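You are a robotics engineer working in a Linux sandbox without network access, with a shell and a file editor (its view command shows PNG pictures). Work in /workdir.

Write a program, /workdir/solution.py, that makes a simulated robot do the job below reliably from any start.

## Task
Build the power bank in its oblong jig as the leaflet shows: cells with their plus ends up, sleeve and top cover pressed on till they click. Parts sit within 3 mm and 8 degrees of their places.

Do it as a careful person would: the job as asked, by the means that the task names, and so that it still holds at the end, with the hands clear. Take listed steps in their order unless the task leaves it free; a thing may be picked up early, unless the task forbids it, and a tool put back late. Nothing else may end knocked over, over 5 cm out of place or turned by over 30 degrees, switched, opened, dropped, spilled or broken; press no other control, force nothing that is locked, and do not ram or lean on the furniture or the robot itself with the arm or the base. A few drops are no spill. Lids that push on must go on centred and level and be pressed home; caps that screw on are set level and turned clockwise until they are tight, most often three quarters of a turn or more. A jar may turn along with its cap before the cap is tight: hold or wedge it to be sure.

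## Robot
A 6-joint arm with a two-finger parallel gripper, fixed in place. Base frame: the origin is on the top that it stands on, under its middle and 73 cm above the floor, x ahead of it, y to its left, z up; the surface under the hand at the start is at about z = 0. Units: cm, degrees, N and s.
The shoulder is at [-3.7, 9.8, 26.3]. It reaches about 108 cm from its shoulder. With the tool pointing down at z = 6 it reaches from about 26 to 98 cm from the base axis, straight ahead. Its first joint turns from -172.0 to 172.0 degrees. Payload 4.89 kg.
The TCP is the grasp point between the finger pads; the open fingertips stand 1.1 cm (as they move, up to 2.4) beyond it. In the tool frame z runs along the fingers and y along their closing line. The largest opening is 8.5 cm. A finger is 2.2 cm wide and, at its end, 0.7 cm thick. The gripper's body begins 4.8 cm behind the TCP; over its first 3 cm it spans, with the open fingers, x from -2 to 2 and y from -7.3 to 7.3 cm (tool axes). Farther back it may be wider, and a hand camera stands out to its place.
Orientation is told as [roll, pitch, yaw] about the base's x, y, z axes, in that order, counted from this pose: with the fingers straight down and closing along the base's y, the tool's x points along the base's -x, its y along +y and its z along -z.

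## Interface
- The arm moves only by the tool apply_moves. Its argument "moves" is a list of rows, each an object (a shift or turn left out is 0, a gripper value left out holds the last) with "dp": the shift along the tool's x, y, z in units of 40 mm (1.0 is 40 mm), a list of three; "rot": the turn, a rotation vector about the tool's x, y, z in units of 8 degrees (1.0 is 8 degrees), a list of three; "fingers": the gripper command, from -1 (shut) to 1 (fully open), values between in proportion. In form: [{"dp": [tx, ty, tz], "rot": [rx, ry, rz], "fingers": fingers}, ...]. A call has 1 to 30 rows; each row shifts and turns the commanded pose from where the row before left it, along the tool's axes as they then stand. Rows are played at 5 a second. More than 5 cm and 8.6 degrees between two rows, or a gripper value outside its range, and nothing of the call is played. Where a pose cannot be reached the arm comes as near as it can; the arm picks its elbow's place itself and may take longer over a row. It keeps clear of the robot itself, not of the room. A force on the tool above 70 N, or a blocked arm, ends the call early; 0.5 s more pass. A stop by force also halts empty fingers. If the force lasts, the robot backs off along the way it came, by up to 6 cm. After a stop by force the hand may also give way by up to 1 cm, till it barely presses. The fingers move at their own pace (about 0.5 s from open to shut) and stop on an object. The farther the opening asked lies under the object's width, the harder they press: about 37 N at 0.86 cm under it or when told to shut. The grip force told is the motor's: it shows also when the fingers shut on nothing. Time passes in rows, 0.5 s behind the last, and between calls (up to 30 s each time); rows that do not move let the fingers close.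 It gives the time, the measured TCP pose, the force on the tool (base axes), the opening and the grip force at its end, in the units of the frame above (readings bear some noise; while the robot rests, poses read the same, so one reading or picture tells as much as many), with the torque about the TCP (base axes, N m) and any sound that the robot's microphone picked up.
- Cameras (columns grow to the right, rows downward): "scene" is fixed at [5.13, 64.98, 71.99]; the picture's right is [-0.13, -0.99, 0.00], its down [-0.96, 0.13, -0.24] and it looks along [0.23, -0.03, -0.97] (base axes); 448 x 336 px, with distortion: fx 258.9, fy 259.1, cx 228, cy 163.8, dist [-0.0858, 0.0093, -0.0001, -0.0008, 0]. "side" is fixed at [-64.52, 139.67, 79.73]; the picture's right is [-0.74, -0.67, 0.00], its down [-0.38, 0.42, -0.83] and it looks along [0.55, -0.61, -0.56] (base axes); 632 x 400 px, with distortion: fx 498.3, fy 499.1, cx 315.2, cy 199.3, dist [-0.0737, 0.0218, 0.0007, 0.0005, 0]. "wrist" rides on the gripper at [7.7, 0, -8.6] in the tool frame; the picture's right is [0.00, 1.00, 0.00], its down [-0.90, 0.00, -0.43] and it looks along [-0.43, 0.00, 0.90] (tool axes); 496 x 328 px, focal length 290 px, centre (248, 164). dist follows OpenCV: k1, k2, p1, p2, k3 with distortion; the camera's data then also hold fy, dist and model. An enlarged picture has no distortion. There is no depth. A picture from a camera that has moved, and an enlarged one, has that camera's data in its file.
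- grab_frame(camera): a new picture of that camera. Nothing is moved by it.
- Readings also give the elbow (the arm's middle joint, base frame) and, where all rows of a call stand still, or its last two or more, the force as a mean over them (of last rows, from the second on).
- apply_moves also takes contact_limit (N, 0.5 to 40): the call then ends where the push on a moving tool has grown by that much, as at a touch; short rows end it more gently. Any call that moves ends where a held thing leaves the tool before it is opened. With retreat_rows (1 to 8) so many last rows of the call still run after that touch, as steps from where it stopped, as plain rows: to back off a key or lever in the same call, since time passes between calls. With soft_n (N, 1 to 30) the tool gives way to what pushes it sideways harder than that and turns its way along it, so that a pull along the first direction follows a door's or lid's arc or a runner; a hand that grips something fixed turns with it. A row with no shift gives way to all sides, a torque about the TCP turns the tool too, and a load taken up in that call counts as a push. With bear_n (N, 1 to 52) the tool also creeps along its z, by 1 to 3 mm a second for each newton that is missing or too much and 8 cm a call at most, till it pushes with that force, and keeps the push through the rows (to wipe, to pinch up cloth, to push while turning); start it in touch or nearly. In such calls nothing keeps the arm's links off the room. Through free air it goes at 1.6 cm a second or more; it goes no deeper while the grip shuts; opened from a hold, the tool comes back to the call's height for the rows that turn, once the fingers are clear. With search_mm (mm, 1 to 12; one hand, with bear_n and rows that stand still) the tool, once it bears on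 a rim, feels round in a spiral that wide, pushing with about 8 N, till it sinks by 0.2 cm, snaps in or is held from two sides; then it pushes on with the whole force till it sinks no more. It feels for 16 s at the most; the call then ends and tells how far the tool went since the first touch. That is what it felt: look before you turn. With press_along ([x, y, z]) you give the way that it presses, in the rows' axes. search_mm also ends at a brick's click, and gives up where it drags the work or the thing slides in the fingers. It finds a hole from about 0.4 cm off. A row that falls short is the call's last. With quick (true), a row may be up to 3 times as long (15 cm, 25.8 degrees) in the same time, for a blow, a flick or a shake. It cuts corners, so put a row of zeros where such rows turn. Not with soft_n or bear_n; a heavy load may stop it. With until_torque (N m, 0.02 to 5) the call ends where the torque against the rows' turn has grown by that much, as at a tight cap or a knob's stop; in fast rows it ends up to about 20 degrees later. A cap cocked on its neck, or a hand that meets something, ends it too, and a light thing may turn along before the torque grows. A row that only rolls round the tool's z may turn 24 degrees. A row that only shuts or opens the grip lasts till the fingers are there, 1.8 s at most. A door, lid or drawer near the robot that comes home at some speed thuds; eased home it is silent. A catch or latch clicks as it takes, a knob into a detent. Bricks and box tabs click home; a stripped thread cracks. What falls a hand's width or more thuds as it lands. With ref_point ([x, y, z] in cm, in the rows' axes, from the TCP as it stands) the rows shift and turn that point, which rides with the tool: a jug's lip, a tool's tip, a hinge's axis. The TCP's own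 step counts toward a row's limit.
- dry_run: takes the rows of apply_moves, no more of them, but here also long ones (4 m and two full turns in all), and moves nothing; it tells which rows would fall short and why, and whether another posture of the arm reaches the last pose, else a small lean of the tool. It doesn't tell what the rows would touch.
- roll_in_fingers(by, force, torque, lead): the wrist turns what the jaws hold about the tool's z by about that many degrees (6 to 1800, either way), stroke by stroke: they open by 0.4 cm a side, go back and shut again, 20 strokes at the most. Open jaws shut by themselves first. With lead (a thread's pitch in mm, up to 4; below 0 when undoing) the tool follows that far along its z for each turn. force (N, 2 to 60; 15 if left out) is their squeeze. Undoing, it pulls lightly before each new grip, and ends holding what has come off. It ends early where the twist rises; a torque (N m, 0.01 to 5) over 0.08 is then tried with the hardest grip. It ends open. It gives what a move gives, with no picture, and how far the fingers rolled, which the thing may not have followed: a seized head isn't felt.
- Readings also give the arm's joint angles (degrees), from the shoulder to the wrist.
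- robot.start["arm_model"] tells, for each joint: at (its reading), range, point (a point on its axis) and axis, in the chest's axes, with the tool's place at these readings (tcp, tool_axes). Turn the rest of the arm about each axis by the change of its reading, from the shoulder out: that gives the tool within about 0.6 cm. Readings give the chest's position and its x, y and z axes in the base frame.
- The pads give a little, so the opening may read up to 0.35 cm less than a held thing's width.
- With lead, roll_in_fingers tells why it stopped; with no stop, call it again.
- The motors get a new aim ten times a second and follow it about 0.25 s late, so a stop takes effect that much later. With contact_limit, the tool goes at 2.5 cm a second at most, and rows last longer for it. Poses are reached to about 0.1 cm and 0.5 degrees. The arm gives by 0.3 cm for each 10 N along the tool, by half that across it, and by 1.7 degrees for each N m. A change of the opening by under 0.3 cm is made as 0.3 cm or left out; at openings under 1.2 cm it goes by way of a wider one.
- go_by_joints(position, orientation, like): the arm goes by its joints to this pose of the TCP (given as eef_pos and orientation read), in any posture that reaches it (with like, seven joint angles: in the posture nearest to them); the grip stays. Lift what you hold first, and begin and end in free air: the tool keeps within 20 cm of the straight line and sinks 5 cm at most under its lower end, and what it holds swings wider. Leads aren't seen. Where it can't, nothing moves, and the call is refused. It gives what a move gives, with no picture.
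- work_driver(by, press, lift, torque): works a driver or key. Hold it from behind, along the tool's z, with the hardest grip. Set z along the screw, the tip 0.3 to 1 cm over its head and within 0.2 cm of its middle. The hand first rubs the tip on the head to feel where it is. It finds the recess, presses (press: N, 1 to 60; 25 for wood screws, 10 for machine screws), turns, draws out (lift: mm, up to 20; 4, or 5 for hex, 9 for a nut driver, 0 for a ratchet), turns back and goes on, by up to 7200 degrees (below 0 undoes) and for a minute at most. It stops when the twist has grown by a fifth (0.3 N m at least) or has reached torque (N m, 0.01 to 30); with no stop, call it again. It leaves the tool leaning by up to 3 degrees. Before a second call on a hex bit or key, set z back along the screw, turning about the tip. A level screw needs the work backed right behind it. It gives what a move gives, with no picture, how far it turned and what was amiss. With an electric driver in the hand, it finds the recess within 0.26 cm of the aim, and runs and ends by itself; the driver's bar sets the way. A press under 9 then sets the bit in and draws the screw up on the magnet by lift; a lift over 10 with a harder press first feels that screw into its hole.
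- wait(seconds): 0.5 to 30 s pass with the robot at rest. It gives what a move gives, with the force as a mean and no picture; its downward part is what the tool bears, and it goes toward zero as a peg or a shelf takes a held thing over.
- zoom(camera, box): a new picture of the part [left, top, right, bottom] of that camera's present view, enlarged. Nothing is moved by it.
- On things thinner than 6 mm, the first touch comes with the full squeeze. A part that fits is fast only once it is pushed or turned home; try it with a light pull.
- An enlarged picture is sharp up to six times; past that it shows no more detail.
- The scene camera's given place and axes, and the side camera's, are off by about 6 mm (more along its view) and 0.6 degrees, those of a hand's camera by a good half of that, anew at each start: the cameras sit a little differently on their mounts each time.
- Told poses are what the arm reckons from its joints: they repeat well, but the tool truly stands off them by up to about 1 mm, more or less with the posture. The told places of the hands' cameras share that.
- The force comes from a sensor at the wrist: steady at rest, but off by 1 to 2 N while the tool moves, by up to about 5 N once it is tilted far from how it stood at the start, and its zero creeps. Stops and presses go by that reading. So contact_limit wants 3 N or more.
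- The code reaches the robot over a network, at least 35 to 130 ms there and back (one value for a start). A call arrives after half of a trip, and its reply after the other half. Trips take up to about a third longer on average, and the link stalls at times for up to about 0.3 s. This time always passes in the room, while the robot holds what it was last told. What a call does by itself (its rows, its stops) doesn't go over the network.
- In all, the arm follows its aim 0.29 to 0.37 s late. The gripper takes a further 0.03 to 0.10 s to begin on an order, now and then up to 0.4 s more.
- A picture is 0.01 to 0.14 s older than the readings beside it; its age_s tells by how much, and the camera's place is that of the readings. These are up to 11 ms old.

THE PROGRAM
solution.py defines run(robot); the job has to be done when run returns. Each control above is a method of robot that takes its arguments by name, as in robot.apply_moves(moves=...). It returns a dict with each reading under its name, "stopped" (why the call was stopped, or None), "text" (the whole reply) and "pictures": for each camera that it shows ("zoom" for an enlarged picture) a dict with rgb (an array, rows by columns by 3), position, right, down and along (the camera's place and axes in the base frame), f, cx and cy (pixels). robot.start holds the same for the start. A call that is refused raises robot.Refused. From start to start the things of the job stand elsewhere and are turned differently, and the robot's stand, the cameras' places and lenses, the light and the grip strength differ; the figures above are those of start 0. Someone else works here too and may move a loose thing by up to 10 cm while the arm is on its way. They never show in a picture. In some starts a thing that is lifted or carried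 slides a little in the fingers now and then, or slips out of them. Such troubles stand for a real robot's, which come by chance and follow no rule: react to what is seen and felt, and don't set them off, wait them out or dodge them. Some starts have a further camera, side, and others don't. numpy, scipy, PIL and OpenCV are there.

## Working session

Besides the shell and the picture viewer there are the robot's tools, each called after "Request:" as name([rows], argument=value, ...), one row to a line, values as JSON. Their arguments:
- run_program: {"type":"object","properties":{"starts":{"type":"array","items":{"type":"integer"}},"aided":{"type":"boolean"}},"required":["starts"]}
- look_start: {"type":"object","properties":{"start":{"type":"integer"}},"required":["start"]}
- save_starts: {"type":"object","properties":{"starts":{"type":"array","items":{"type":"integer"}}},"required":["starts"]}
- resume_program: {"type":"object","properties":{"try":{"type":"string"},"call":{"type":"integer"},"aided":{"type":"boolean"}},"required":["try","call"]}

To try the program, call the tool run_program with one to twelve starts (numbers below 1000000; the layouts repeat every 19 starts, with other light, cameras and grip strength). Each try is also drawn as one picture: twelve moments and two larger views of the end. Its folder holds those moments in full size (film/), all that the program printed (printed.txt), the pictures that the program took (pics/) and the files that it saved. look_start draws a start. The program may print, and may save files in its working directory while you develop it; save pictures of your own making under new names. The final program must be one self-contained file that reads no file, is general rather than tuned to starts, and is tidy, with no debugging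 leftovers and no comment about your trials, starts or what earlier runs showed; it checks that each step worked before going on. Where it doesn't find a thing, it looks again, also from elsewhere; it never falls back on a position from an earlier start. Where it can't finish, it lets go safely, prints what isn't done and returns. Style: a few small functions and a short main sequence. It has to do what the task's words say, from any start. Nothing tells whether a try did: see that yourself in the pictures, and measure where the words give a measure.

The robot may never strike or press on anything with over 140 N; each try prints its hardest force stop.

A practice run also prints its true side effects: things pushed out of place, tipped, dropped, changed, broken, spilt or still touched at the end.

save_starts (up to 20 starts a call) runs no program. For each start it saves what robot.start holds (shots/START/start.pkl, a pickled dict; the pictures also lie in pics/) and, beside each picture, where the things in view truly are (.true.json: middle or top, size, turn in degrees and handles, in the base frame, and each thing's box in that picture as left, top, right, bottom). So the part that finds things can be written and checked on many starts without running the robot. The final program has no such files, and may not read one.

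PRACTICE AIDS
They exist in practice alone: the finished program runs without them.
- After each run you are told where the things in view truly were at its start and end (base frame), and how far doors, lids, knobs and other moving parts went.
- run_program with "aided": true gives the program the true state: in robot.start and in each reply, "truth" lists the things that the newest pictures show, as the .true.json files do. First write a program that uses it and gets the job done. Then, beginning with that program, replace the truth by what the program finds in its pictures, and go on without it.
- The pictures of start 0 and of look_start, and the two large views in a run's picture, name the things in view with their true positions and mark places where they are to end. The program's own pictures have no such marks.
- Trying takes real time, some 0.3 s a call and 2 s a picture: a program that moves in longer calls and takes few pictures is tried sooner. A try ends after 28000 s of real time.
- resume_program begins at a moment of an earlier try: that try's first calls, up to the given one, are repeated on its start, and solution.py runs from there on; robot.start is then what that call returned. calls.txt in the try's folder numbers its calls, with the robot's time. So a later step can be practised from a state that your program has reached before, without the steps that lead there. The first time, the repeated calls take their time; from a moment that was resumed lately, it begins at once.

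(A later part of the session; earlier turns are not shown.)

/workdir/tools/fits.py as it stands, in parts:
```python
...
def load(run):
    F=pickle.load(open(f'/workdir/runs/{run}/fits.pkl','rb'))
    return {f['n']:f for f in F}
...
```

```bash
cd /workdir && cat src/a_geometry.py src/b_parts.py src/c_vision.py
```

```text
"""Builds the power bank in its jig. Units: cm, degrees, N; poses are 4 x 4 matrices."""
import itertools
from collections import namedtuple

import cv2
import numpy as np
from numpy.linalg import inv, norm
from scipy.optimize import least_squares
from scipy.spatial import cKDTree
from scipy.spatial.transform import Rotation


class Trouble(Exception):
    """A step has not worked."""


# ------------------------------------------------------------------ geometry

UP = np.array([0, 0, 1.0])


def pose(at=(0, 0, 0), yaw=0, pitch=0, roll=0):
    T = np.eye(4)
    T[:3, :3] = Rotation.from_euler('xyz', [roll, pitch, yaw], degrees=True).as_matrix()
    T[:3, 3] = at
    return T


def twist(d):
    """The pose for a shift d[:3] and a rotation vector d[3:]."""
    T = pose(d[:3])
    T[:3, :3] = Rotation.from_rotvec(d[3:], degrees=True).as_matrix()
    return T


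def between(A, B):
    """The shift and rotation vector, in A's axes, that lead from A to B."""
    D = inv(A) @ B
    return np.r_[D[:3, 3], Rotation.from_matrix(D[:3, :3]).as_rotvec(degrees=True)]


def apply(T, X):
    return X @ T[:3, :3].T + T[:3, 3]


def raised(T, by):
    return pose((0, 0, by)) @ T


def heading(v):
    return np.degrees(np.arctan2(v[1], v[0]))


def angle(u, v):
    return np.degrees(np.arccos(np.clip(np.dot(u, v) / norm(u) / norm(v), -1, 1)))


Solid = namedtuple('Solid', 'x y half_x half_y radius low high')


def box(length, width, low, high, radius=0.03, x=0, y=0):
    """An upright prism with rounded corners; with low == high, a mark on a face."""
    return Solid(x, y, length / 2, width / 2, radius, low, high)


def rod(diameter, low, high, x=0, y=0):
    return box(diameter, diameter, low, high, diameter / 2, x, y)


def distance(solids, X):
    """Signed distance of points from the nearest of some solids."""
    nearest = np.inf
    for s in solids:
        u = abs(X[..., 0] - s.x) - s.half_x + s.radius
        v = abs(X[..., 1] - s.y) - s.half_y + s.radius
        side = np.hypot(u.clip(0), v.clip(0)) + np.maximum(u, v).clip(None, 0) - s.radius
        end = np.maximum(s.low - X[..., 2], X[..., 2] - s.high)
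        nearest = np.minimum(nearest, np.hypot(side.clip(0), end.clip(0)) + np.maximum(side, end).clip(None, 0))
    return nearest


def outline(s):
    """Points round a solid, with their outward normals."""
    turn = np.radians(np.arange(1, 360, 2))
    normals = np.c_[np.cos(turn), np.sin(turn)]
    return np.sign(normals) * [s.half_x - s.radius, s.half_y - s.radius] + s.radius * normals + [s.x, s.y], normals


def rim(s, z, step):
    """Evenly spaced points round a solid at a height, with their tangents."""
    P = outline(s)[0]
    P = np.r_[P, P[:1]]
    way = np.r_[0, np.cumsum(norm(np.diff(P, axis=0), axis=1))]
    at = np.linspace(0, way[-1], max(12, int(way[-1] / step)), endpoint=False) + 0.03
    a, b = (np.c_[np.interp(t, way, P[:, 0]), np.interp(t, way, P[:, 1]), np.full(len(t), z)] for t in (at, at + 0.01))
    return a, (b - a) / 0.01


def skin(solids, step=0.5):
    """Points all over some solids."""
    points = []
    for s in solids:
        points += [rim(s, z, step)[0] for z in set(np.linspace(s.low, s.high, 2 + int((s.high - s.low) / step / 2)))]
        inner = np.mgrid[-s.half_x + step:s.half_x - step:2 * step, -s.half_y + step:s.half_y - step:2 * step]
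        points += [np.c_[inner.reshape(2, -1).T + [s.x, s.y], np.full(inner[0].size, z)] for z in {s.low, s.high}]
    return np.concatenate(points)


# ------------------------------------------------------------------ the parts

Part = namedtuple('Part', 'name solids grips')
Grip = namedtuple('Grip', 'yaws width height')

SOCKETS = [(x, y) for x in (0, -2.115, 2.115) for y in (-1.057, 1.057)]
PINS = [(1.2, -1.3), (-1.2, 1.3)]
STEM = 2.1
ACROSS, ALONG, ANY_WAY = (0, 180), (90, 270), tuple(range(0, 360, 15))

JIG = Part('jig', [box(12, 9.6, 0, 1, 0.6), box(8.6, 6.5, 1, 1.5, 0.3), box(7.95, 5.85, 1.5, 1.5)]
           + [rod(0.66, 1, 1.1, x, y) for x in (-5.1, 5.1) for y in (-3.9, 3.9)], [])
CAP = Part('bottom cap', [box(7.5, 5.4, 0, 1.2, 0.3), box(7.06, 4.96, 1.2, 1.8, 0.1), box(6.8, 4.68, 1.8, 1.8)],
           [Grip(ACROSS, 5.4, 0.62), Grip(ALONG, 7.5, 0.62)])
LOWER = Part('yellow spacer', [box(6.6, 4.5, 0, 2.2)] + [rod(2.05, 2.2, 2.2, *at) for at in SOCKETS],
             [Grip(ACROSS, 4.5, 1.6), Grip(ALONG, 6.6, 1.6)])
CELL = Part('cell', [rod(1.82, 0, 6.3), rod(1.48, 6.4, 6.4), rod(0.7, 6.48, 6.48)], [Grip(ANY_WAY, 1.82, 5.4)])
UPPER = Part('orange spacer', [box(6.6, 4.5, 0, 1.33)] + [rod(0.5, 1.33, 2.55, *at) for at in PINS]
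             + [rod(0.7, 1.33, 1.33, *at) for at in SOCKETS], [Grip(ACROSS, 4.5, 0.25), Grip(ALONG, 6.6, 0.25)])
PLATE = Part('contact plate', [box(6.2, 4.1, 0, 0.4, 0.2)] + [rod(0.54, 0.4, 0.4, *at) for at in PINS]
             + [box(5.62, 0.5, 0.4, 0.4, y=y) for y in (-0.6, 0.6)], [Grip(ACROSS, 4.1, 0.1), Grip(ALONG, 6.2, 0.1)])
BOARD = Part('board', [box(6.2, 4.1, 0, 0.16, 0.2), box(1.36, 0.66, 0.16, 2.15), box(0.87, 0.87, 0.16, 0.46, x=STEM),
                       rod(0.9, 0.16, 0.46, -STEM), rod(0.5, 0.46, 1.2, STEM), rod(0.5, 0.46, 1.2, -STEM)]
             + [rod(0.54, 0.16, 0.16, *at) for at in PINS], [Grip(ACROSS, 0.66, 1.2), Grip(ALONG, 1.36, 1.25)])
LENS = Part('lens', [rod(1.3, 0, 1.55), rod(0.78, 1.8, 1.8)], [Grip(ANY_WAY, 1.3, 0.7)])
PUSHER = Part('push cap', [rod(1.3, 0, 1.85), rod(1.06, 1.97, 1.97)], [Grip(ANY_WAY, 1.3, 0.8)])
SLEEVE = Part('sleeve', [box(7.5, 5.4, 0, 8.2, 0.3), box(7.1, 5, 0, 0, 0.1), box(7.1, 5, 8.2, 8.2, 0.1)],
              [Grip(ACROSS, 5.4, 5.2), Grip(ALONG, 7.5, 5.2)])
COVER = Part('top cover', [box(7.5, 5.4, 0.5, 1.1, 0.3), box(7, 4.92, 0, 0.5, 0.1), box(1.5, 0.78, 1.1, 1.1),
                           rod(1.4, 1.1, 1.1, STEM), rod(1.4, 1.1, 1.1, -STEM)],
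             [Grip(ACROSS, 5.4, 0.58), Grip(ALONG, 7.5, 0.58)])


class Thing:
    """A part and where it is."""

    def __init__(self, part, T):
        self.part, self.T, self.skin = part, T, skin(part.solids)
        self.centre, self.size = self.skin[:, 2].max() / 2 * UP, norm(np.ptp(self.skin, axis=0)) + 0.5

    def points(self):
        return apply(self.T, self.skin)

    def middle(self):
        return apply(self.T, self.centre)


# ------------------------------------------------------------------ pictures

class View:
    """A picture of the hand's camera; T is the camera's pose."""

    def __init__(self, picture, bench):
        self.rgb, self.tool, self.T = picture['rgb'], bench.arm.T, bench.arm.T @ bench.mount
        self.screens = [(fingers(bench.arm.opening), self.tool)]
        self.image = cv2.GaussianBlur(np.log(self.rgb.astype(np.float32) + 25), (0, 0), 0.8)
        self.f, self.centre = picture['f'], np.array([picture['cx'], picture['cy']]) - 0.5

    def project(self, X, T=None):
        X = apply(inv(self.T if T is None else T), X)
        return X[..., :2] / X[..., 2:] * self.f + self.centre

    def sample(self, uv):
        return cv2.remap(self.image, uv.astype(np.float32), None, cv2.INTER_LINEAR, borderMode=cv2.BORDER_REPLICATE)

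    def shows(self, X, screens):
        """Which points are in the picture and not behind the screens, a list of (solids, pose)."""
        uv = self.project(X)
        seen = np.all((uv > 3) & (uv < np.array(self.rgb.shape[1::-1]) - 4), axis=1)
        for solids, T in screens + self.screens:
            seen[seen] = ~hidden(solids, apply(inv(T), X[seen]), apply(inv(T), self.T[:3, 3]))
        return seen


def hidden(solids, X, eye):
    """Which points have a solid between them and the eye."""
    way = (eye - X) / norm(eye - X, axis=1, keepdims=True)
    gone, blocked = np.full(len(X), 0.08), np.zeros(len(X), bool)
    for _ in range(25):
        gap = distance(solids, X + way * gone[:, None])
        blocked |= (gap < -0.015) & (gone < norm(eye - X, axis=1))
        gone += np.maximum(gap, 0.25 * np.minimum(gone, 1.5))
    return blocked


def edges(solids, eye, step):
    """Points on the rims and the contours of some solids, with their directions."""
    found = []
    for s in solids:
        found += [rim(s, z, step) for z in {s.low, s.high}]
        P, normals = outline(s)
        facing = ((eye[:2] - P) * normals).sum(1) > 0
        z = np.arange(s.low + step / 2, s.high, step)
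        found += [(np.c_[np.tile(p, (len(z), 1)), z], np.tile(UP, (len(z), 1))) for p in P[facing != np.roll(facing, 1)]]
    return (np.concatenate(column) for column in zip(*found))


def visible_edges(view, solids, T, screens):
    eye = apply(inv(T), view.T[:3, 3])
    X, D = edges(solids, eye, 6 * norm(eye) / view.f)
    seen = view.shows(apply(T, X), [(solids, T)] + screens)
    return X[seen], D[seen]


def probe(view, X, D, place, d, reach):
    """The contrast across each edge point, and how far the point moves in the picture as d changes."""
    uv = view.project(apply(place(d), X))
    along = view.project(apply(place(d), X + 0.01 * D)) - uv
    along /= norm(along, axis=1, keepdims=True) + 1e-9
    across = along[:, ::-1] * [1, -1]
    lines = uv[:, None] + across[:, None] * np.arange(-reach - 1, reach + 2)[:, None]
    profile = sum(view.sample(lines + k * along[:, None]) for k in (-3, -1.5, 0, 1.5, 3)) / 5
    slopes = [((view.project(apply(place(d + step), X)) - uv) * across).sum(1) * 100 for step in np.eye(6) / 100]
    return norm(profile[:, 2:] - profile[:, :-2], axis=2), np.transpose(slopes)


def peaks(contrast, width):
    """For each row of contrasts the offset of the likeliest edge, and its weight."""
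    before, here, after = contrast[:, :-2], contrast[:, 1:-1], contrast[:, 2:]
    offsets = np.arange(here.shape[1]) - here.shape[1] // 2
    merit = ((here >= before) & (here > after) & (here > 0.04)) * np.sqrt(here) * np.exp(-0.5 * (offsets / width) ** 2)
    best = np.arange(len(merit)), merit.argmax(1)
    a, b, c = before[best], here[best], after[best]
    offset = offsets[best[1]] + 0.5 * (a - c) / np.minimum(a - 2 * b + c, -1e-9)
    return offset, np.where(merit[best] > 1e-3, b / (b + 0.1), 0)


def fit(solids, views, guess, spread, screens=(), axes=None):
    """Lays a model's edges on the pictures. Gives its pose and the share of its edges that show.

    spread tells how far the guess may be off, in shifts and turns about the given axes or its own."""
    axes = guess if axes is None else axes
    spread, d, chance = np.array(spread, float) + 1e-6, np.zeros(6), np.random.default_rng(0)

    def place(d):
        return axes @ twist(d) @ inv(axes) @ guess

    def measure(d, reach):
        columns = [probe(view, X, D, place, d, reach) for view, (X, D) in zip(views, models) if len(X)]
        return (np.concatenate(column) for column in zip(*columns))

    for reach, scale in ((40, 1), (16, 0.3)):
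        models = [visible_edges(view, solids, place(d), list(screens)) for view in views]
        if sum(len(X) for X, _ in models) < 15:
            return guess, 0
        contrast, slopes = measure(d, reach)
        step, scatter = np.zeros(6), spread * scale
        for blur in (3, 2.5, 2, 1.5, 1, 1):
            merit = cv2.GaussianBlur(contrast / (contrast + 0.1), (0, 1), blur)
            tries = step + chance.normal(size=(1000, 6)) * scatter
            at = np.clip(np.rint(slopes @ tries.T).astype(int) + reach, 0, 2 * reach)
            cost = 0.002 * (((d + tries) / spread) ** 2).sum(1) - np.take_along_axis(merit, at, 1).mean(0)
            best = tries[np.argsort(cost)[:25]]
            step, scatter = best[:5].mean(0), best.std(0) * 1.3
        d += step
    for width in (2.5, 1.5, 1.2, 1.2):
        contrast, slopes = measure(d, 6)
        offset, weight = peaks(contrast, width)
        weighted, prior = slopes.T * weight / (1 + (offset / width) ** 2) ** 2, np.diag(spread ** -2)
        d += np.linalg.solve(weighted @ slopes + prior, weighted @ offset - prior @ d)
    return place(d), np.mean((abs(offset) < 1.5) & (weight > 0))
```

```bash
cd /workdir && cat src/d_arm.py src/e_bench.py
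```

```text
# ------------------------------------------------------------------ the arm

SHOULDER = np.array([6, 0, 26.3])
UPPER_ARM, FOREARM, WRIST_SIDE, WRIST_OUT, HAND = 42.5, 39.2, 13.4, 10.0, 24.2
JOINT_RANGE = np.array([[-168, 168], [-90, 110], [7, 158], [-62, 268], [25, 155], [-173, 173]])
DOWN = pose(pitch=180)
CAMERA = pose((7.7, 0, -8.6), pitch=-25.6) @ pose(yaw=90)
OPEN = 8.5
HOUSING = [box(4, 14.6, -9.5, -4.8), box(8, 8, -14, -7, 3), box(8, 5, -13.5, -7, x=7)]
BODY = skin(HOUSING, 1.5)


def joints(T):
    """The joint angles for a tool pose, elbow up, or None where it is out of reach."""
    wrist = T[:3, 3] - HAND * T[:3, 2] - SHOULDER
    if np.hypot(*wrist[:2]) < 2 * WRIST_SIDE:
        return None
    base = np.arctan2(wrist[1], wrist[0]) - np.arcsin(WRIST_SIDE / np.hypot(*wrist[:2]))
    ahead, left = np.array([[np.cos(base), np.sin(base), 0], [-np.sin(base), np.cos(base), 0]])
    out = np.cross(T[:3, 2], left)
    out /= norm(out) + 1e-12
    r, h = (wrist - WRIST_OUT * out) @ ahead, wrist[2] - WRIST_OUT * out[2]
    bend = np.arccos(np.clip((r * r + h * h - UPPER_ARM ** 2 - FOREARM ** 2) / (2 * UPPER_ARM * FOREARM), -1, 1))
    lift = np.arctan2(r, h) - np.arctan2(FOREARM * np.sin(bend), UPPER_ARM + FOREARM * np.cos(bend))
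    q = np.degrees([base, lift, bend, lift + bend + np.arctan2(out[2], out @ ahead),
                    np.arccos(T[:3, 2] @ left), np.arctan2(T[:3, 1] @ out, -T[:3, 0] @ out)])
    return q if np.all((q > JOINT_RANGE[:, 0]) & (q < JOINT_RANGE[:, 1])) else None


def links(q):
    """The tool pose at some joint angles, and the arm's centre line from elbow to gripper."""
    elbow = pose(SHOULDER, q[0], q[1]) @ pose((0, 0, UPPER_ARM), pitch=q[2])
    wrist = elbow @ pose((0, 0, FOREARM), pitch=-q[3])
    T = wrist @ pose((WRIST_OUT, WRIST_SIDE, 0), roll=90 - q[4]) @ DOWN @ pose((0, 0, HAND), q[5])
    return T, np.array([elbow[:3, 3], wrist[:3, 3], apply(wrist, np.array([0, WRIST_SIDE, 0])),
                        apply(T, -HAND * UP), apply(T, -12 * UP)])


def tip(opening):
    """How far the fingertips stand beyond the TCP."""
    return np.sqrt(5.75 ** 2 - (opening / 2 - 0.57) ** 2) - 3.3


def fingers(opening):
    end = tip(opening)
    return [box(2.2, thick, end - back, end - front, y=side * (opening + thick) / 2)
            for side in (-1, 1) for thick, back, front in ((0.75, 1.9, 0), (1.4, 4.5, 1.9))]


def hand(opening):
    """Solids in the tool frame that enclose the gripper and its camera."""
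    end = tip(opening)
    knuckles = [box(3.2, 3.2, -6, end - 4.2, y=side * (opening / 2 + 1.6)) for side in (-1, 1)]
    return fingers(opening) + knuckles + HOUSING


class Arm:
    """Moves the tool; `aim` is the commanded pose and `T` the measured one."""

    def __init__(self, robot):
        self.robot = robot
        self.read(robot.start)
        self.aim = self.T

    def read(self, reply):
        roll, pitch, yaw = reply['orientation']
        self.T = pose(reply['eef_pos'], yaw, pitch, roll) @ DOWN
        self.q = np.delete(reply['joint angles'], 2)
        self.opening, self.force, self.text = reply['grip_width'], np.array(reply['ft_force']), reply['text']
        return reply['stopped']

    def play(self, poses, **options):
        """Goes through poses, one to a row. Tells whether it has got to the last."""
        for first in range(0, len(poses), 30):
            batch = poses[first:first + 30]
            steps = [between(A, B) for A, B in zip([self.aim] + batch, batch)]
            rows = [{'dp': (d[:3] / 4).tolist(), 'rot': (d[3:] / 8).tolist()} for d in steps]
            stopped = self.read(self.robot.apply_moves(moves=rows, **options))
            self.aim = self.T if stopped else batch[-1]
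            if stopped:
                log('   stop:', stopped)
                return False
        return True

    def line(self, goal, step=2.0, **options):
        d = between(self.aim, goal)
        count = int(max(norm(d[:3]) / step, norm(d[3:]) / 6)) + 1
        return self.play([self.aim @ twist(d * k / count) for k in range(1, count + 1)], **options)

    def settle(self, goal):
        """Reaches a pose closely, ending with a step too big for the arm's dead band."""
        for _ in range(2):
            d = between(self.aim, goal)
            count = int(max(norm(d[:3]) / 1.5, norm(d[3:]) / 5)) + 1
            way = [raised(self.aim @ twist(d * k / count), 0.3) @ pose(yaw=1.5) for k in range(1, count + 1)]
            self.play(way + [goal, goal])
            self.aim, miss = self.T, between(goal, self.T)
            if norm(miss[:3]) < 0.05 and norm(miss[3:]) < 0.25:
                return

    def grip(self, opening):
        self.read(self.robot.apply_moves(moves=[{'fingers': float(np.clip(2 * opening / OPEN - 1, -1, 1))}]))

    def rest(self):
        self.read(self.robot.wait(seconds=0.5))


def sweep(stops):
    """Joint angles along a way through some postures, near enough together for one row each."""
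    way = []
    for a, b in zip(stops, stops[1:]):
        probes = [links(q)[0] for q in np.linspace(a, b, 9)]
        steps = np.array([between(A, B) for A, B in zip(probes, probes[1:])])
        count = int(8 * max(norm(steps[:, :3], axis=1).max() / 3, norm(steps[:, 3:], axis=1).max() / 7,
                            abs(b - a).max() / 64)) + 1
        way += list(np.linspace(a, b, count + 1)[1:])
    return way


def above(T, height):
    """A posture with the tool at least so high over T, drawn in as far as the reach asks."""
    inward = np.r_[SHOULDER[:2] - T[:2, 3], 0]
    for share in np.r_[0:0.4:0.02, -0.02:-0.4:-0.02]:
        q = joints(pose(share * inward) @ raised(T, max(0, height - T[2, 3])))
        if q is not None:
            return q
    return None


# ------------------------------------------------------------------ moving over the bench and looking at it

class Room:
    """The points that the arm has to keep clear of."""

    def __init__(self, points):
        self.points = np.r_[points, [[0, 0, -99]]]
        self.tree = cKDTree(self.points)

    def gap(self, T, opening, load=None):
        """How far the arm at a tool pose keeps from everything; load is a held part and its pose in the tool."""
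        q = joints(T)
        if q is None:
            return -9
        line = links(q)[1]
        spine = np.linspace(line[:-1], line[1:], 8).reshape(-1, 3)
        near = apply(inv(T), self.points[self.tree.query_ball_point(T[:3, 3], 22)])
        gaps = [self.tree.query(spine)[0].min() - 7, spine[:, 2].min() - 7, apply(T, BODY)[:, 2].min() - 0.5,
                distance(hand(opening), near).min(initial=9)]
        if load:
            gaps.append(distance(load.part.solids, apply(inv(load.T), near)).min(initial=9))
        return min(gaps)


class Bench:
    """What is known of the bench. The pose of a held thing is kept in the tool frame."""

    def __init__(self, robot):
        self.robot, self.arm, self.mount = robot, Arm(robot), CAMERA
        self.lens = robot.start['pictures']['wrist']
        self.stack, self.loose, self.held = [], [], None
        self.furniture, self.spots = np.zeros((0, 3)), []

    def room(self, without=None):
        return Room(np.concatenate([self.furniture] + [t.points() for t in self.stack + self.loose if t is not without]))

    def screens(self, thing):
        return [(t.part.solids, t.T) for t in self.stack + self.loose
                if t is not thing and norm(t.middle() - thing.middle()) < 14]

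    def travel(self, goal):
        """Goes to a tool pose, as high over the bench as the things on the way ask."""
        arm, room = self.arm, self.room()
        ends = [(T[:2, 3], room.gap(T, arm.opening, self.held)) for T in (arm.aim, goal)]
        floor = min(arm.aim[2, 3], goal[2, 3]) - 0.3

        def margin(T):
            needed = min(2.5, *(gap + 0.25 * norm(T[:2, 3] - at) for at, gap in ends)) - 0.2
            return min(room.gap(T, arm.opening, self.held) - needed, T[2, 3] - floor if T[2, 3] < 14 else 9)

        for height in (0, 13, 18, 24, 32, 42, 52):
            stops = [arm.q, above(arm.aim, height), above(goal, height), joints(goal)]
            if all(q is not None for q in stops):
                way = [links(q)[0] for q in sweep(stops)]
                if all(margin(T) >= 0 for T in way[1:]):
                    if not arm.play(way + [goal]):
                        raise Trouble('the arm was stopped on its way')
                    return
        raise Trouble('there is no free way')

    def snap(self, target, size):
        """An enlarged picture of a point and so much round it."""
        X = apply(inv(self.arm.T @ self.mount), target)
        f, whole = self.lens['f'], np.array(self.lens['rgb'].shape[1::-1])
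        half = whole / 2 * np.clip(f * size / X[2] / whole[1], 1 / 6, 1)
        centre = np.clip(X[:2] / X[2] * f + whole / 2, half, whole - half)
        return View(self.zoom(np.r_[centre - half, centre + half]), self)

    def zoom(self, frame):
        return self.robot.zoom(camera='wrist', box=[int(round(side)) for side in frame])['pictures']['zoom']

    def overview(self, T):
        """Goes to a pose and takes the camera's whole view, pieced together at twice the size."""
        self.travel(T)
        self.arm.rest()
        whole = self.robot.grab_frame(camera='wrist')['pictures']['wrist']
        height, width = whole['rgb'].shape[:2]
        rgb = cv2.resize(whole['rgb'], None, fx=2, fy=2).astype(np.float32)
        for x, y in itertools.product((0, width), (0, height)):
            tile, region = self.zoom(np.array([x, y, x + width, y + height]) / 2)['rgb'], rgb[y:y + height, x:x + width]
            region[:] = tile * (region.mean((0, 1)) / tile.mean((0, 1)))
        return View({'rgb': rgb, **{key: 2 * whole[key] for key in ('f', 'cx', 'cy')}}, self)

    def view(self, T, target, size):
        self.travel(T)
        self.arm.rest()
        return self.snap(target, size)

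    def two_views(self, thing):
        """Pictures of a thing from two sides."""
        room, views, target = self.room(), [], thing.middle()
        screens, options = self.screens(thing), []
        for bearing, slant, way in itertools.product(range(0, 360, 30), (28, 45), (24, 32)):
            T = vantage(target, bearing, slant, way)
            if room.gap(T, self.arm.opening) > 2:
                eye = (T @ CAMERA)[:3, 3]
                covered = [hidden(solids, apply(inv(P), thing.points()[::5]), apply(inv(P), eye)) for solids, P in screens]
                options.append((bearing, T, slant + 2 * way + 300 * np.any(covered, axis=0).mean()))
        taken = None
        for _ in range(2):
            if not options:
                raise Trouble(f'the {thing.part.name} cannot be seen from close by')
            taken, T, _ = min(options, key=lambda o: o[2] + 0.3 * abs(joints(o[1]) - self.arm.q).max()
                              + (0 if taken is None else 100 * abs(np.cos(np.radians(o[0] - taken)))))
            views.append(self.view(T, target, thing.size + 1))
        return views

    def locate(self, thing, spread):
        """Looks at a thing where it should be and corrects its pose. Tells whether it is there."""
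        views = self.two_views(thing)
        T, support = fit(thing.part.solids, views, thing.T, spread, self.screens(thing))
        note('locate', thing.part, views, thing.T, T, support, self.screens(thing))
        if support > 0.5:
            thing.T = T
        return support > 0.5


def vantage(target, bearing, slant, way):
    """The tool pose from which the camera sees a point, clear of the fingers, from so far away."""
    sight = pose(CAMERA[:3, 3], pitch=-17) @ pose(way * UP)
    return pose(target, bearing, -slant) @ DOWN @ inv(sight)


def calibrate(bench, jig):
    """Finds how the camera sits on the hand, and where the jig is, from views all round the jig."""
    screws = np.array([[s.x, s.y, s.high] for s in JIG.solids[3:]])
    room, sightings, facing = bench.room(), [], heading(jig.T[:2, 3] - SHOULDER[:2])
    for turn, slant, way, aside in ((-130, 15, 28, 0), (-90, 45, 30, 9), (-45, 5, 36, -12), (0, 50, 26, 0), (0, 20, 42, 16),
                                    (45, 10, 26, -7), (90, 40, 36, -12), (130, 20, 30, 9)):
        T = vantage(jig.middle(), facing + turn, slant, way) @ pose((0, aside, 0))
        if room.gap(T, OPEN) > 2:
            view = bench.view(T, jig.middle(), 16)
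            seen, support = fit(JIG.solids, [view], jig.T, (0.4, 0.4, 0.3, 0.5, 0.5, 1.5), bench.screens(jig))
            note('calib', JIG, [view], jig.T, seen, support, bench.screens(jig))
            if support > 0.6:
                sightings.append((view, view.project(apply(seen, screws))))
    if len(sightings) < 4:
        raise Trouble('the jig cannot be seen well enough')

    def misses(d):
        X = apply(jig.T @ pose(d[6:9], d[9]), screws)
        return np.concatenate([(v.project(X, v.tool @ CAMERA @ twist(d[:6])) - uv).ravel() * 30 / v.f for v, uv in sightings]
                              + [0.02 * d[:6], 0.5 * X[:1, 2] - 0.55])

    result = least_squares(misses, np.zeros(10), loss='soft_l1', f_scale=0.02)
    d = result.x
    bench.mount, jig.T = CAMERA @ twist(d[:6]), jig.T @ pose(d[6:9], d[9])
    log('calib', d, show(jig.T), 'rms mm', result.fun.std() * 10, len(sightings))
```

```bash
cd /workdir && cat src/g_handling.py dev/devlog.py dev/exp1.py dev/exp2.py dev/exp3.py dev/exp4.py dev/exp5.py tools/fits.py
```

```text
# ------------------------------------------------------------------ handling

Grasp = namedtuple('Grasp', 'width T cost')
LEEWAY = 0.9


def grasps(thing, leans):
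    """Ways to grip a thing as it lies, with the tool's pose in the thing's own frame."""
    floor = thing.points()[:, 2].min() + 0.08
    for rank, grip in enumerate(thing.part.grips):
        for yaw, over, lean in itertools.product(grip.yaws, (0, 90, 180, 270), leans):
            frame = pose(grip.height * UP, yaw, over)
            if over % 180:
                frame = pose(max(grip.height, 1.45) * UP, yaw, over) @ pose(-0.3 * UP)
            if (thing.T @ frame)[2, 2] > 0.93:
                slack = (thing.T @ frame)[2, 3] - floor
                aside = np.sign(lean) * np.clip(1.1 - slack / (abs(np.sin(np.radians(lean))) + 1e-6), 0, 1.1)
                T = frame @ pose(pitch=lean) @ DOWN @ pose((aside, 0, -tip(grip.width)))
                yield Grasp(grip.width, T, 0.5 * rank + abs(lean) / 20 + 4 * abs((thing.T @ frame)[2, 1]))


def ease(room, T, width, backs=(0, 2, 4.5)):
    """The cost of bringing the open hand to a pose along its fingers; infinite where it is not free."""
    gap = 1.5
    for back in backs:
        gap = min(gap, room.gap(T @ pose(-back * UP), width + LEEWAY))
        if gap < 0.04:
            return np.inf
    return abs(joints(T)[5]) / 400 - gap


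def plan(bench, thing, goals, leans, backs=(0, 2, 4.5)):
    """The easiest grasp that can take a thing to one of some poses, with that pose, or None."""
    room = bench.room(thing)
    picks = sorted(((g.cost + ease(room, thing.T @ g.T, g.width), g) for g in grasps(thing, leans)), key=lambda p: p[0])
    best, least = None, np.inf
    for cost, grasp in picks:
        for extra, goal in goals:
            if cost + extra - 1.5 < least - 0.2:
                total = cost + extra + ease(room, goal @ grasp.T, grasp.width, backs)
                if total < least:
                    best, least = (grasp, goal), total
    return best


def pick(bench, thing, grasp):
    arm = bench.arm
    arm.grip(min(OPEN, grasp.width + LEEWAY))
    bench.travel(thing.T @ grasp.T @ pose(-4.5 * UP))
    arm.settle(thing.T @ grasp.T @ pose(-3.5 * UP))
    view = bench.snap(thing.middle(), thing.size)
    T, support = fit(thing.part.solids, [view], thing.T, (0.1, 0.1, 0, 0, 0, 1), bench.screens(thing), pose(thing.middle()))
    note('pre', thing.part, [view], thing.T, T, support, bench.screens(thing))
    if support < 0.55:
        raise Trouble(f'the {thing.part.name} is no longer where it was')
    if not arm.line(thing.T @ grasp.T, contact_limit=6):
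        raise Trouble(f'the fingers met something on their way to the {thing.part.name}')
    arm.grip(0)
    log('  grip', arm.opening, grasp.width, arm.force)
    if abs(arm.opening - grasp.width) > 0.3:
        raise Trouble(f'the {thing.part.name} is not between the fingers')
    bench.loose.remove(thing)
    bench.held, thing.T = thing, inv(arm.T) @ thing.T
    if not arm.line(raised(arm.aim, 2)):
        raise Trouble(f'the {thing.part.name} did not come up')


def check_hold(bench):
    """Sees how the held thing sits in the fingers."""
    arm, thing = bench.arm, bench.held
    arm.rest()
    view = bench.snap(apply(arm.T, thing.middle()), thing.size)
    for spread in ((0.15, 0.05, 0.15, 0.5, 2, 0.5), (0.4, 0.05, 0.5, 0.5, 10, 1)):
        T, support = fit(thing.part.solids, [view], arm.T @ thing.T, spread, axes=arm.T)
        note('hand', thing.part, [view], arm.T @ thing.T, T, support)
        if support > 0.75:
            log('  in hand', between(arm.T, T @ inv(thing.T)))
            thing.T = inv(arm.T) @ T
            return
    raise Trouble(f'the {thing.part.name} has slid in the fingers')


def let_go(bench):
    """Opens the hand and draws it back. Gives the thing that it held."""
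    arm, thing = bench.arm, bench.held
    thing.T, bench.held = arm.T @ thing.T, None
    arm.grip(min(OPEN, arm.opening + LEEWAY))
    arm.line(arm.aim @ pose(-4.5 * UP))
    return thing


def lower(bench, goal, height, beyond, force):
    """Brings the held thing over a pose and lowers it until it touches. Tells how far short it has stopped."""
    arm, thing = bench.arm, bench.held
    bench.travel(raised(goal, height + 2) @ inv(thing.T))
    check_hold(bench)
    arm.settle(raised(goal, height) @ inv(thing.T))
    log('  hover err', between(raised(goal, height) @ inv(thing.T), arm.T), arm.force)
    arm.line(raised(goal, -beyond) @ inv(thing.T), step=0.3, contact_limit=force)
    log('  PUT', thing.part.name, between(goal, arm.T @ thing.T), arm.force, 'z', (arm.T @ thing.T)[2, 3], arm.text.split('chest axes')[1].split('\n')[1:])
    return (arm.T @ thing.T)[2, 3] - goal[2, 3]


def resting_poses(bench, thing, attitude):
    """Poses on the free spots of the bench for a thing in some attitude, each with a cost."""
    room = bench.room(thing)
    T = raised(attitude, -apply(attitude, thing.skin)[:, 2].min())
    T[:2, 3] -= apply(T, thing.centre)[:2]
    spots = sorted(((norm(at - thing.middle()) / 50 - min(room.tree.query(at + UP)[0], 12) / 4, at) for at in bench.spots
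                    if room.tree.query(at + UP)[0] > thing.size / 2 + 1.5), key=lambda spot: spot[0])
    return [(cost, pose(at, yaw) @ T) for cost, at in spots[:12] for yaw in range(0, 360, 30)]


def rearrange(bench, thing):
    """Moves a thing to a free spot, upright if that can be done in one go."""
    leans = range(-60, 61, 10)
    found = (plan(bench, thing, resting_poses(bench, thing, np.eye(4)), leans)
             or plan(bench, thing, resting_poses(bench, thing, pose() @ twist(np.r_[0, 0, 0, between(np.eye(4), thing.T)[3:]])), leans))
    if not found:
        raise Trouble(f'the {thing.part.name} cannot be gripped')
    grasp, goal = found
    log('rearrange', thing.part.name, show(thing.T @ grasp.T @ DOWN), show(goal), show(goal @ grasp.T @ DOWN))
    pick(bench, thing, grasp)
    lower(bench, goal, 1, 0.5, 4)
    bench.loose.append(let_go(bench))


import pickle, time
DEV = dict(n=0, fits=[], robot=None, t0=time.time())
def log(*a):
    print('[%5.0f]' % (time.time() - DEV['t0']), *[np.round(x, 2).tolist() if isinstance(x, (np.ndarray, float, np.floating)) else x for x in a], flush=True)
def show(T):
    return np.r_[T[:3, 3], Rotation.from_matrix(T[:3, :3]).as_euler('xyz', degrees=True)[::-1]]
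def overlay(view, solids, T, screens=()):
    im = (255 * (view.rgb[:, :, ::-1] / 255.) ** .75).astype(np.uint8).copy()
    X, D = visible_edges(view, solids, T, list(screens))
    if len(X):
        off, w = peaks(probe(view, X, D, lambda d: T @ twist(d), np.zeros(6), 6)[0], 1.2)
        for p, o, ww in zip(view.project(apply(T, X)), off, w):
            cv2.circle(im, tuple(np.rint(p * 16).astype(int).tolist()), 14, (0, 255, 0) if ww > 0 and abs(o) < 1.5 else (0, 0, 255), -1, cv2.LINE_AA, 4)
    return im
def note(tag, part, views, guess, T, support, screens=()):
    DEV['n'] += 1
    log('fit%03d' % DEV['n'], tag, part.name, show(T), 'sup', support, 'd', between(guess, T))
    ims = [overlay(v, part.solids, T, screens) for v in views[:4]]
    ims = [cv2.resize(i, (496, 328)) for i in ims]
    cv2.imwrite('fit%03d_%s_%s.jpg' % (DEV['n'], tag, part.name.split()[-1]), np.hstack(ims), [cv2.IMWRITE_JPEG_QUALITY, 88])
    DEV['fits'].append(dict(n=DEV['n'], tag=tag, part=part.name, guess=guess, T=T, support=support, screens=[([tuple(s) for s in S], P) for S, P in screens],
                            views=[pack(v) for v in views]))
def pack(v):
    return dict(rgb=np.clip(v.rgb + 0.5, 0, 255).astype(np.uint8), tool=v.tool, T=v.T, f=v.f, centre=v.centre, screens=[([tuple(s) for s in S], P) for S, P in v.screens])
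def dump():
    pickle.dump(DEV['fits'], open('fits.pkl', 'wb'))


NAMES = {'black bottom cap': CAP, 'yellow cell spacer': LOWER, 'green round cell': CELL, 'orange cell spacer': UPPER, 'blue contact plate': PLATE,
         'green converter board': BOARD, 'red push cap': PUSHER, 'white torch lens': LENS, 'teal case sleeve': SLEEVE, 'black top cover': COVER}
def from_truth(bench):
    seen = set()
    for t in bench.robot.start['truth']:
        key = (t['name'], tuple(t['centre']))
        if key in seen: continue
        seen.add(key)
        if t['name'] in NAMES:
            p = NAMES[t['name']]
            T = pose(t['centre'][:2] + [t['foot_top_z'][0]], t['yaw'])
            if p is SLEEVE: T = pose(t['centre'], t['yaw'], roll=90) @ pose((0, 0, -4.1))
            bench.things.append(Thing(p, T))
        else:
            bench.furniture = np.r_[bench.furniture, apply(pose(t['centre'][:2] + [0], t['yaw']), skin([box(t['size'][0], t['size'][1], 0, t['size'][2])], 1))]
def grasp_pose(grip, yaw, lean=0):
    return pose(grip.height * UP + 1.1 * abs(np.sin(np.radians(lean))) * UP, yaw, lean) @ DOWN @ pose(-tip(grip.width) * UP)
def pick(bench, thing, yaws=None, leans=(0,)):
    arm = bench.arm
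    bench.locate(thing, (0.2, 0.2, 0.1, 1, 1, 2))
    room = bench.room(thing); opts = []
    for g in thing.part.grips:
        for yaw in g.yaws:
            for lean in leans:
                G = grasp_pose(g, yaw, lean); w = min(OPEN, g.width + 1.4)
                gap = min(room.gap(thing.T @ G @ pose(-b * UP), w) for b in (0, 2, 4))
                if gap > 0.1: opts.append((-min(gap, 1.5) + g.width * 0.1 + abs(joints(thing.T @ G)[5]) / 500 + abs(lean) / 30, g, G, w, yaw, lean, gap))
    _, g, G, w, yaw, lean, gap = min(opts, key=lambda o: o[0])
    log('pick', thing.part.name, yaw, lean, gap)
    arm.grip(w)
    bench.travel(thing.T @ G @ pose(-4.5 * UP))
    arm.settle(thing.T @ G @ pose(-3.5 * UP))
    v = bench.snap(thing.middle(), 8)
    T, s = fit(thing.part.solids, [v], thing.T, (0.1, 0.1, 0, 0, 0, 1), bench.screens(thing)); note('pre', thing.part, [v], thing.T, T, s, bench.screens(thing))
    ok = arm.line(thing.T @ G, contact_limit=6); arm.rest()
    log('  down', ok, between(thing.T @ G, arm.T), arm.force)
    arm.grip(0); arm.rest()
    log('  grip', arm.opening, g.width, arm.force)
    bench.things.remove(thing); thing.T = inv(arm.T) @ thing.T; bench.held = thing
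    arm.line(raised(arm.aim, 4)); arm.rest()
    log('  lifted', arm.opening, arm.force)
    inhand(bench)
    return g
def inhand(bench):
    arm, thing = bench.arm, bench.held
    arm.rest(); T0 = arm.T @ thing.T
    v = bench.snap(apply(arm.T, thing.middle()), norm(np.ptp(thing.skin, axis=0)) * .9 + 1)
    T, s = fit(thing.part.solids, [v], T0, (0.15, 0.05, 0.15, 0.5, 2, 0.5), axes=arm.T); note('hand', thing.part, [v], T0, T, s)
    log('  in hand', between(arm.T, T @ inv(thing.T)))
    return inv(arm.T) @ T
def put(bench, seat, entry, width, short=0.0, force=10, use=True, extra=0.8):
    arm, thing = bench.arm, bench.held
    room = bench.room()
    seat = seat()
    seat = min(seat, key=lambda S: 1e3 if joints(S @ inv(thing.T)) is None else abs(joints(S @ inv(thing.T))[5]))
    bench.travel(raised(seat, entry + 5) @ inv(thing.T))
    G = inhand(bench)
    if use: thing.T = G
    arm.line(raised(seat, entry + 1) @ inv(thing.T))
    arm.settle(raised(seat, entry + 0.5) @ inv(thing.T))
    log('  hover err', between(raised(seat, entry + 0.5) @ inv(thing.T), arm.T), arm.force)
    ok = arm.line(raised(seat, short if short else -0.5) @ inv(thing.T), step=0.3, contact_limit=force)
    log('  text', arm.text.replace('\n', ' | ')[:600])
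    arm.rest()
    log('  PUT', thing.part.name, ok, between(seat, arm.T @ thing.T), arm.force, 'z', (arm.T @ thing.T)[2, 3])
    at = arm.T @ thing.T
    arm.grip(width + extra)
    thing.T = raised(at, -short); bench.things.append(thing); bench.held = None
    arm.line(raised(arm.aim, 4))
    bench.locate(thing, (0.1, 0.1, 0.15, 1, 1, 1))
    log('  PLACED', thing.part.name, show(inv(DEV['jig'].T) @ thing.T))
def both(T): return [T, T @ pose(yaw=180)]
def level(T): return pose(T[:3, 3], heading(T[:3, 0]))
def main(bench):
    arm = bench.arm
    from_truth(bench)
    jig = DEV['jig'] = Thing(JIG, pose((68.1, 14.5, 0), 0.5)); bench.things.append(jig)
    calibrate(bench, jig)
    def get(p): return [t for t in bench.things if t.part is p]
    cap, low, up, plate, board, cells = get(CAP)[0], get(LOWER)[0], get(UPPER)[0], get(PLATE)[0], get(BOARD)[0], get(CELL)
    g = pick(bench, cap); put(bench, lambda: both(raised(jig.T, 1.0)), 0.5, g.width)
    g = pick(bench, low); put(bench, lambda: both(raised(level(cap.T), 0.25)), 1.55, g.width)
    for k, (c, at) in enumerate(zip(cells, SOCKETS)):
        g = pick(bench, c)
        S = pose(apply(low.T, np.array([*at, 0.2])), heading(jig.T[:3, 0]))
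        c.T = pose(c.T[:3, 3]) @ pose(roll=180) if angle(c.T[:3, 2], -UP) < 5 else c.T
        put(bench, lambda: [S @ pose(yaw=y) for y in (0, 180)], 2.0 if k == 0 else 6.5, g.width, short=0 if k == 0 else 1.25, use=False)
    g = pick(bench, up); put(bench, lambda: both(raised(level(low.T), 5.6)), 1.2, g.width)
    g = pick(bench, plate); put(bench, lambda: both(raised(level(up.T), 1.33)), 1.4, g.width, force=6)
    g = pick(bench, board); put(bench, lambda: [min(both(raised(level(up.T), 1.73)), key=lambda S: S[1, 0] * 0 + S[1, 1] * 0 - S[0, 0])], 1.0, g.width, force=6)
def run(robot):
    bench = Bench(robot)
    try: main(bench)
    finally: dump()
def main(robot):
    robot.start['pictures'] = dict(wrist=dict(f=289.7, rgb=np.zeros((328, 496, 3))))
    bench = Bench(robot); arm = bench.arm
    bench.mount = CAMERA @ twist(np.array([-0.17, 0.16, -0.4, 0.08, 0.01, -0.05]))
    J = pose((68.03, 14.53, 0.06))
    jig = Thing(JIG, J); cap = Thing(CAP, raised(J, .96)); up = Thing(UPPER, raised(J, 6.94) @ pose(yaw=.35))
    bench.stack = [jig, cap, Thing(LOWER, raised(J, 1.4))] + [Thing(CELL, J @ pose((*at, 1.58))) for at in SOCKETS] + [up, Thing(PLATE, raised(J, 8.27))]
    board, lens, pusher = Thing(BOARD, pose((58.3, 5.3, 0), 164)), Thing(LENS, pose((105.4, 8.7, 0))), Thing(PUSHER, pose((50.6, 1.7, 0)))
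    sleeve, cover = Thing(SLEEVE, pose((90.3, 20.6, 2.7), -93, roll=90) @ pose((0, 0, -4.1))), Thing(COVER, pose((75.8, 25.4, 0), 25))
    bench.loose = [board, lens, pusher, sleeve, cover]
    bench.furniture = apply(pose((49, 17, 0)), skin([box(13, 9, 0, 1.6)]))
    bench.spots = [np.array([x, y, 0.]) for x in range(50, 81, 4) for y in (-4, 0)]
    S = (0.2, 0.2, 0.1, 1, 1, 2)
    def install(thing, seat, turns, force=6):
        for k in range(4):
            bench.locate(thing, S)
            found = plan(bench, thing, [(0, seat @ pose(yaw=y)) for y in turns], (0,)) if thing.T[2, 2] > .9 else None
            if found: break
            rearrange(bench, thing)
        grasp, goal = found
        log('install', thing.part.name, show(thing.T @ grasp.T @ DOWN), show(goal @ grasp.T @ DOWN))
        pick(bench, thing, grasp)
        top = max(t.points()[:, 2].max() for t in bench.stack)
        lower(bench, goal, top + 0.5 - goal[2, 3], 0.5, force)
        if thing.part in (SLEEVE, COVER):
            for n in (10, 10, 10, 10):
                arm.line(raised(arm.aim, -1), step=0.1, contact_limit=n); t = arm.text.split('chest axes')[1].split('\n')[1:]; arm.rest()
                log('  push', (arm.T @ thing.T)[2, 3], arm.force, t, arm.text.split('chest axes')[1].split('\n')[1:])
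                if 'click' in str(t): break
        bench.stack.append(let_go(bench))
        bench.locate(thing, (0.1, 0.1, 0.2, 1, 1, 1))
        log('  PLACED', thing.part.name, show(inv(J) @ thing.T))
    def level(T): return pose(T[:3, 3], heading(T[:3, 0]))
    install(board, raised(level(up.T), 1.73), (0,))
    install(lens, level(board.T) @ pose((-STEM, 0, 0.46)), ANY_WAY)
    install(pusher, level(board.T) @ pose((STEM, 0, 0.46)), ANY_WAY)
    install(sleeve, raised(cap.T, 1.2), ACROSS)
    install(cover, raised(level(sleeve.T), 7.7), ACROSS)
def run(robot):
    try: main(robot)
    finally: dump()
def extra(arm): return arm.text.split('chest axes')[1].split('\n')[1:]
def press_test(bench, top, opening, T):
    arm = bench.arm
    arm.grip(opening)
    at = pose((*T[:2, 3], top + tip(opening)), heading(T[:3, 0])) @ DOWN
    arm.settle(raised(at, 1))
    arm.line(raised(at, -1), step=0.2, contact_limit=4)
    log('touch', arm.T[2, 3] - tip(arm.opening), arm.force, extra(arm))
    for k in range(14):
        arm.play([raised(arm.aim, -0.15)]); e = extra(arm); arm.rest()
        log('  step', k, arm.aim[2, 3] - tip(arm.opening), arm.T[2, 3] - tip(arm.opening), arm.force, e, extra(arm))
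        if arm.force[2] > 45: break
    arm.line(raised(arm.aim, 5))
def main(robot):
    robot.start['pictures'] = dict(wrist=dict(f=289.7, rgb=np.zeros((328, 496, 3))))
    bench = Bench(robot); arm = bench.arm
    bench.mount = CAMERA @ twist(np.array([-0.17, 0.16, -0.4, 0.08, 0.01, -0.05]))
    J = pose((68.03, 14.53, 0.06))
    jig = Thing(JIG, J); cap = Thing(CAP, raised(J, .96)); up = Thing(UPPER, raised(J, 6.94) @ pose(yaw=.35))
    sleeve, cover = Thing(SLEEVE, raised(J, 2.26)), Thing(COVER, pose((75.8, 25.4, 0), 25))
    bench.stack = [jig, cap, Thing(LOWER, raised(J, 1.4))] + [Thing(CELL, J @ pose((*at, 1.58))) for at in SOCKETS] + [up, Thing(PLATE, raised(J, 8.27)), sleeve]
    bench.loose = [cover]
    press_test(bench, 10.5, 4.6, J)
    bench.locate(sleeve, (0.1, 0.1, 0.2, 1, 1, 1))
    bench.locate(cover, (0.1, 0.1, 0.2, 1, 1, 1))
    grasp, goal = plan(bench, cover, [(0, raised(J, 9.9) @ pose(yaw=y)) for y in ACROSS], (0,))
    pick(bench, cover, grasp); lower(bench, goal, 1.8, 0.5, 6); bench.stack.append(let_go(bench))
    bench.locate(cover, (0.1, 0.1, 0.2, 1, 1, 1))
    bench.travel(raised(J, 17) @ DOWN)
    press_test(bench, 11.3, 3.4, J)
    bench.locate(cover, (0.1, 0.1, 0.2, 1, 1, 1))
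def run(robot):
    try: main(robot)
    finally: dump()
def run(robot):
    bench = Bench(robot); arm = bench.arm; out = []
    arm.line(raised(arm.aim, 42 - arm.aim[2, 3]))
    facing = heading(arm.T[:3, 3] - SHOULDER)
    for turn in (0, 45, -45):
        T = pose((6, 0, 0), facing + turn) @ pose((38, 0, 42), pitch=-20) @ DOWN
        out.append(pack(bench.overview(T)))
    pickle.dump(dict(views=out, truth=robot.start.get('truth')), open('scan.pkl', 'wb'))
import re
def dry(robot, arm, poses):
    steps = [between(A, B) for A, B in zip([arm.aim] + poses, poses)]
    t = robot.dry_run(moves=[{'dp': (d[:3] / 4).tolist(), 'rot': (d[3:] / 8).tolist()} for d in steps])['text']
    m = re.search(r'\(row (\d+): ([^;]*)', t)
    return (int(m[1]) - 1, m[2]) if m else None
def run(robot):
    bench = Bench(robot); arm = bench.arm
    q = arm.q.copy(); q[1:] = (0, 90, 90, 90, 0)
    arm.line(raised(arm.aim, 8)); bench.travel(links(q)[0])
    for q1 in range(-90, 121, 15):
        qs = list(np.linspace(q, np.r_[q1, q[1:]], 12)[1:]) + [np.array([q1, -a, 90 + a, 90, 90, 0]) for a in range(3, 46, 3)]
        r = dry(robot, arm, [links(x)[0] for x in qs]); print(q1, r and (qs[r[0]][:2], r[1]))
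    for b in (-20, 20, 75):
      for yaw in (0, 60, 120, 165, -60, -120):
        out = []
        for z, lean in ((3, 0), (14, 0), (5, 25), (5, -25)):
            Ts = [pose((6, 0, 0), b) @ pose((r, 0, z), yaw, lean) @ DOWN for r in range(50, 23, -2)]
            if joints(Ts[0]) is None: out.append('x'); continue
            pre = [links(x)[0] for x in np.linspace(q, joints(Ts[0]), 14)[1:]]
            r = dry(robot, arm, pre + Ts); mine = min([50 - 2 * k for k, T in enumerate(Ts) if joints(T) is not None])
            out.append((mine, r and (50 - 2 * (r[0] - 13), r[1][-22:], None if joints((pre + Ts)[r[0]]) is None else np.round(joints((pre + Ts)[r[0]])).astype(int).tolist()[:5])))
        print(b, yaw, out)
import sys, pickle, numpy as np, cv2
sys.path[:0]=['/workdir/dev','/workdir/tools']
import lib
from lib import *
from mont import mont
PARTS={p.name:p for p in vars(lib).values() if isinstance(p,Part)}
def scr(L): return [([Solid(*s) for s in S],P) for S,P in L]
def mkview(v):
    from types import SimpleNamespace as NS
    x=View(dict(rgb=v['rgb'],f=v['f'],cx=v['centre'][0]+.5,cy=v['centre'][1]+.5),NS(arm=NS(T=v['tool'],opening=8.5),mount=inv(v['tool'])@v['T'])); x.screens=scr(v['screens']); return x
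def load(run):
    F=pickle.load(open(f'/workdir/runs/{run}/fits.pkl','rb'))
    return {f['n']:f for f in F}
def raw(v): return (255*(v['rgb'][:,:,::-1]/255.)**.75).astype(np.uint8)
if __name__=='__main__':
    F=load(sys.argv[1]); ims=[]
    for n in sys.argv[2:]:
        f=F[int(n)]
        for v in f['views']:
            ims+= [raw(v), overlay(mkview(v),PARTS[f['part']].solids,f['T'],scr(f['screens']))]
    mont(ims,'/workdir/tmp/a.png',4,0.9)
```

```bash
cd /workdir && ls runs && ls runs/013_start20 && ls shots/0 shots/0/pics && python3 -c "
import json
d=json.load(open('shots/0/pics/000_scene.true.json'))
print(json.dumps(d)[:2500])"
```

```text
002_start0
003_start9
004_start0
005_start0
006_start12
009_start12
010_start12
011_start12
012_start12
013_start19
013_start20
013_start21
013_start22
013_start23
013_start24
013_start25
013_start26
013_start27
013_start28
013_start29
013_start30
014_start26
015_start12
015_start26
calls.txt
film
film.png
pics
printed.txt
scan.pkl
solution.py
shots/0:
pics
start.pkl

shots/0/pics:
000_scene.json
000_scene.png
000_scene.true.json
000_side.json
000_side.png
000_side.true.json
000_wrist.json
000_wrist.png
000_wrist.true.json
{"time_s": 0.0, "things": [{"name": "black bottom cap", "centre": [24.3, 56.6, 0.9], "size": [7.5, 5.4, 1.8], "yaw": -168.0, "tilt": 0, "foot_top_z": [0.0, 1.8], "box": [235, 139, 261, 169]}, {"name": "yellow cell spacer", "centre": [-2.7, 95.9, 1.1], "size": [6.6, 4.5, 2.2], "yaw": -141.0, "tilt": 0, "foot_top_z": [0.0, 2.2], "box": [96, 255, 129, 288]}, {"name": "green round cell", "centre": [1.3, 87.6, 3.3], "size": [1.8, 1.8, 6.5], "yaw": 132.0, "tilt": 0, "foot_top_z": [0.0, 6.5], "box": [132, 248, 148, 258]}, {"name": "green round cell", "centre": [22.5, 75.6, 3.3], "size": [1.8, 1.8, 6.5], "yaw":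 -137.0, "tilt": 0, "foot_top_z": [0.0, 6.5], "box": [174, 160, 184, 172]}, {"name": "green round cell", "centre": [28.7, 94.7, 3.3], "size": [1.8, 1.8, 6.5], "yaw": -94.0, "tilt": 0, "foot_top_z": [0.0, 6.5], "box": [101, 146, 117, 158]}, {"name": "green round cell", "centre": [7.1, 81.8, 3.3], "size": [1.8, 1.8, 6.5], "yaw": 154.0, "tilt": 0, "foot_top_z": [0.0, 6.5], "box": [154, 224, 167, 231]}, {"name": "green round cell", "centre": [16.8, 52.0, 3.3], "size": [1.8, 1.8, 6.5], "yaw": -45.0, "tilt": 0, "foot_top_z": [0.0, 6.5], "box": [264, 170, 274, 181]}, {"name": "green round cell", "centre": [-2.6, 84.4, 3.3], "size": [1.8, 1.8, 6.5], "yaw": -177.0, "tilt": 0, "foot_top_z": [0.0, 6.5], "box": [146, 261, 161, 273]}, {"name": "orange cell spacer", "centre": [13.2, 28.9, 1.4], "size": [6.6, 4.5, 2.7], "yaw": 1.0, "tilt": 0, "foot_top_z": [0.0, 2.7], "box": [339, 167, 361, 193]}, {"name": "blue contact plate", "centre": [1.5, 42.0, 1.2], "size": [6.2, 4.1, 0.4], "yaw": -90.0, "tilt": 0, "foot_top_z": [1.0, 1.4], "box": [300, 219, 327, 238]}, {"name": "green converter board", "centre": [0.7, 74.9, 1.1], "size": [6.2, 4.1, 2.2], "yaw": 145.0, "tilt": 0, "foot_top_z": [0.0, 2.2], "box": [179, 234, 204, 262]}, {"name": "red push cap", "centre": [9.4, 94.8, 1.0], "size": [1.3, 1.3, 2.0], "yaw": 53.0, "tilt": 0, "foot_top_z": [0.0, 2.0], "box": [111, 221, 119, 226]}, {"name": "white torch lens", "centre": [28.9, 41.8, 0.9], "size": [1.3, 1.3, 1.8], "yaw": 176.0, "tilt": 0, "foot_top_z": [0.0, 1.8]}, {"name": "teal case sleeve", "centre": [-4.5, 50.1, 2.7], "size": [7.5, 5.4, 8.2], "yaw": 170.0, "tilt": 90, "foot_top_z": [0.0, 5.4], "box": [271, 240, 309, 274]}, {"name": "black top cover", "centre": [5.7, 53.2, 0.6], "size": [7.5, 5.4, 1.1], "yaw": 113.0, "tilt": 0, "foot_top_z":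 [0.0, 1.1], "box": [253, 203, 287, 234]}, {"name": "yellow current meter", "centre"
```

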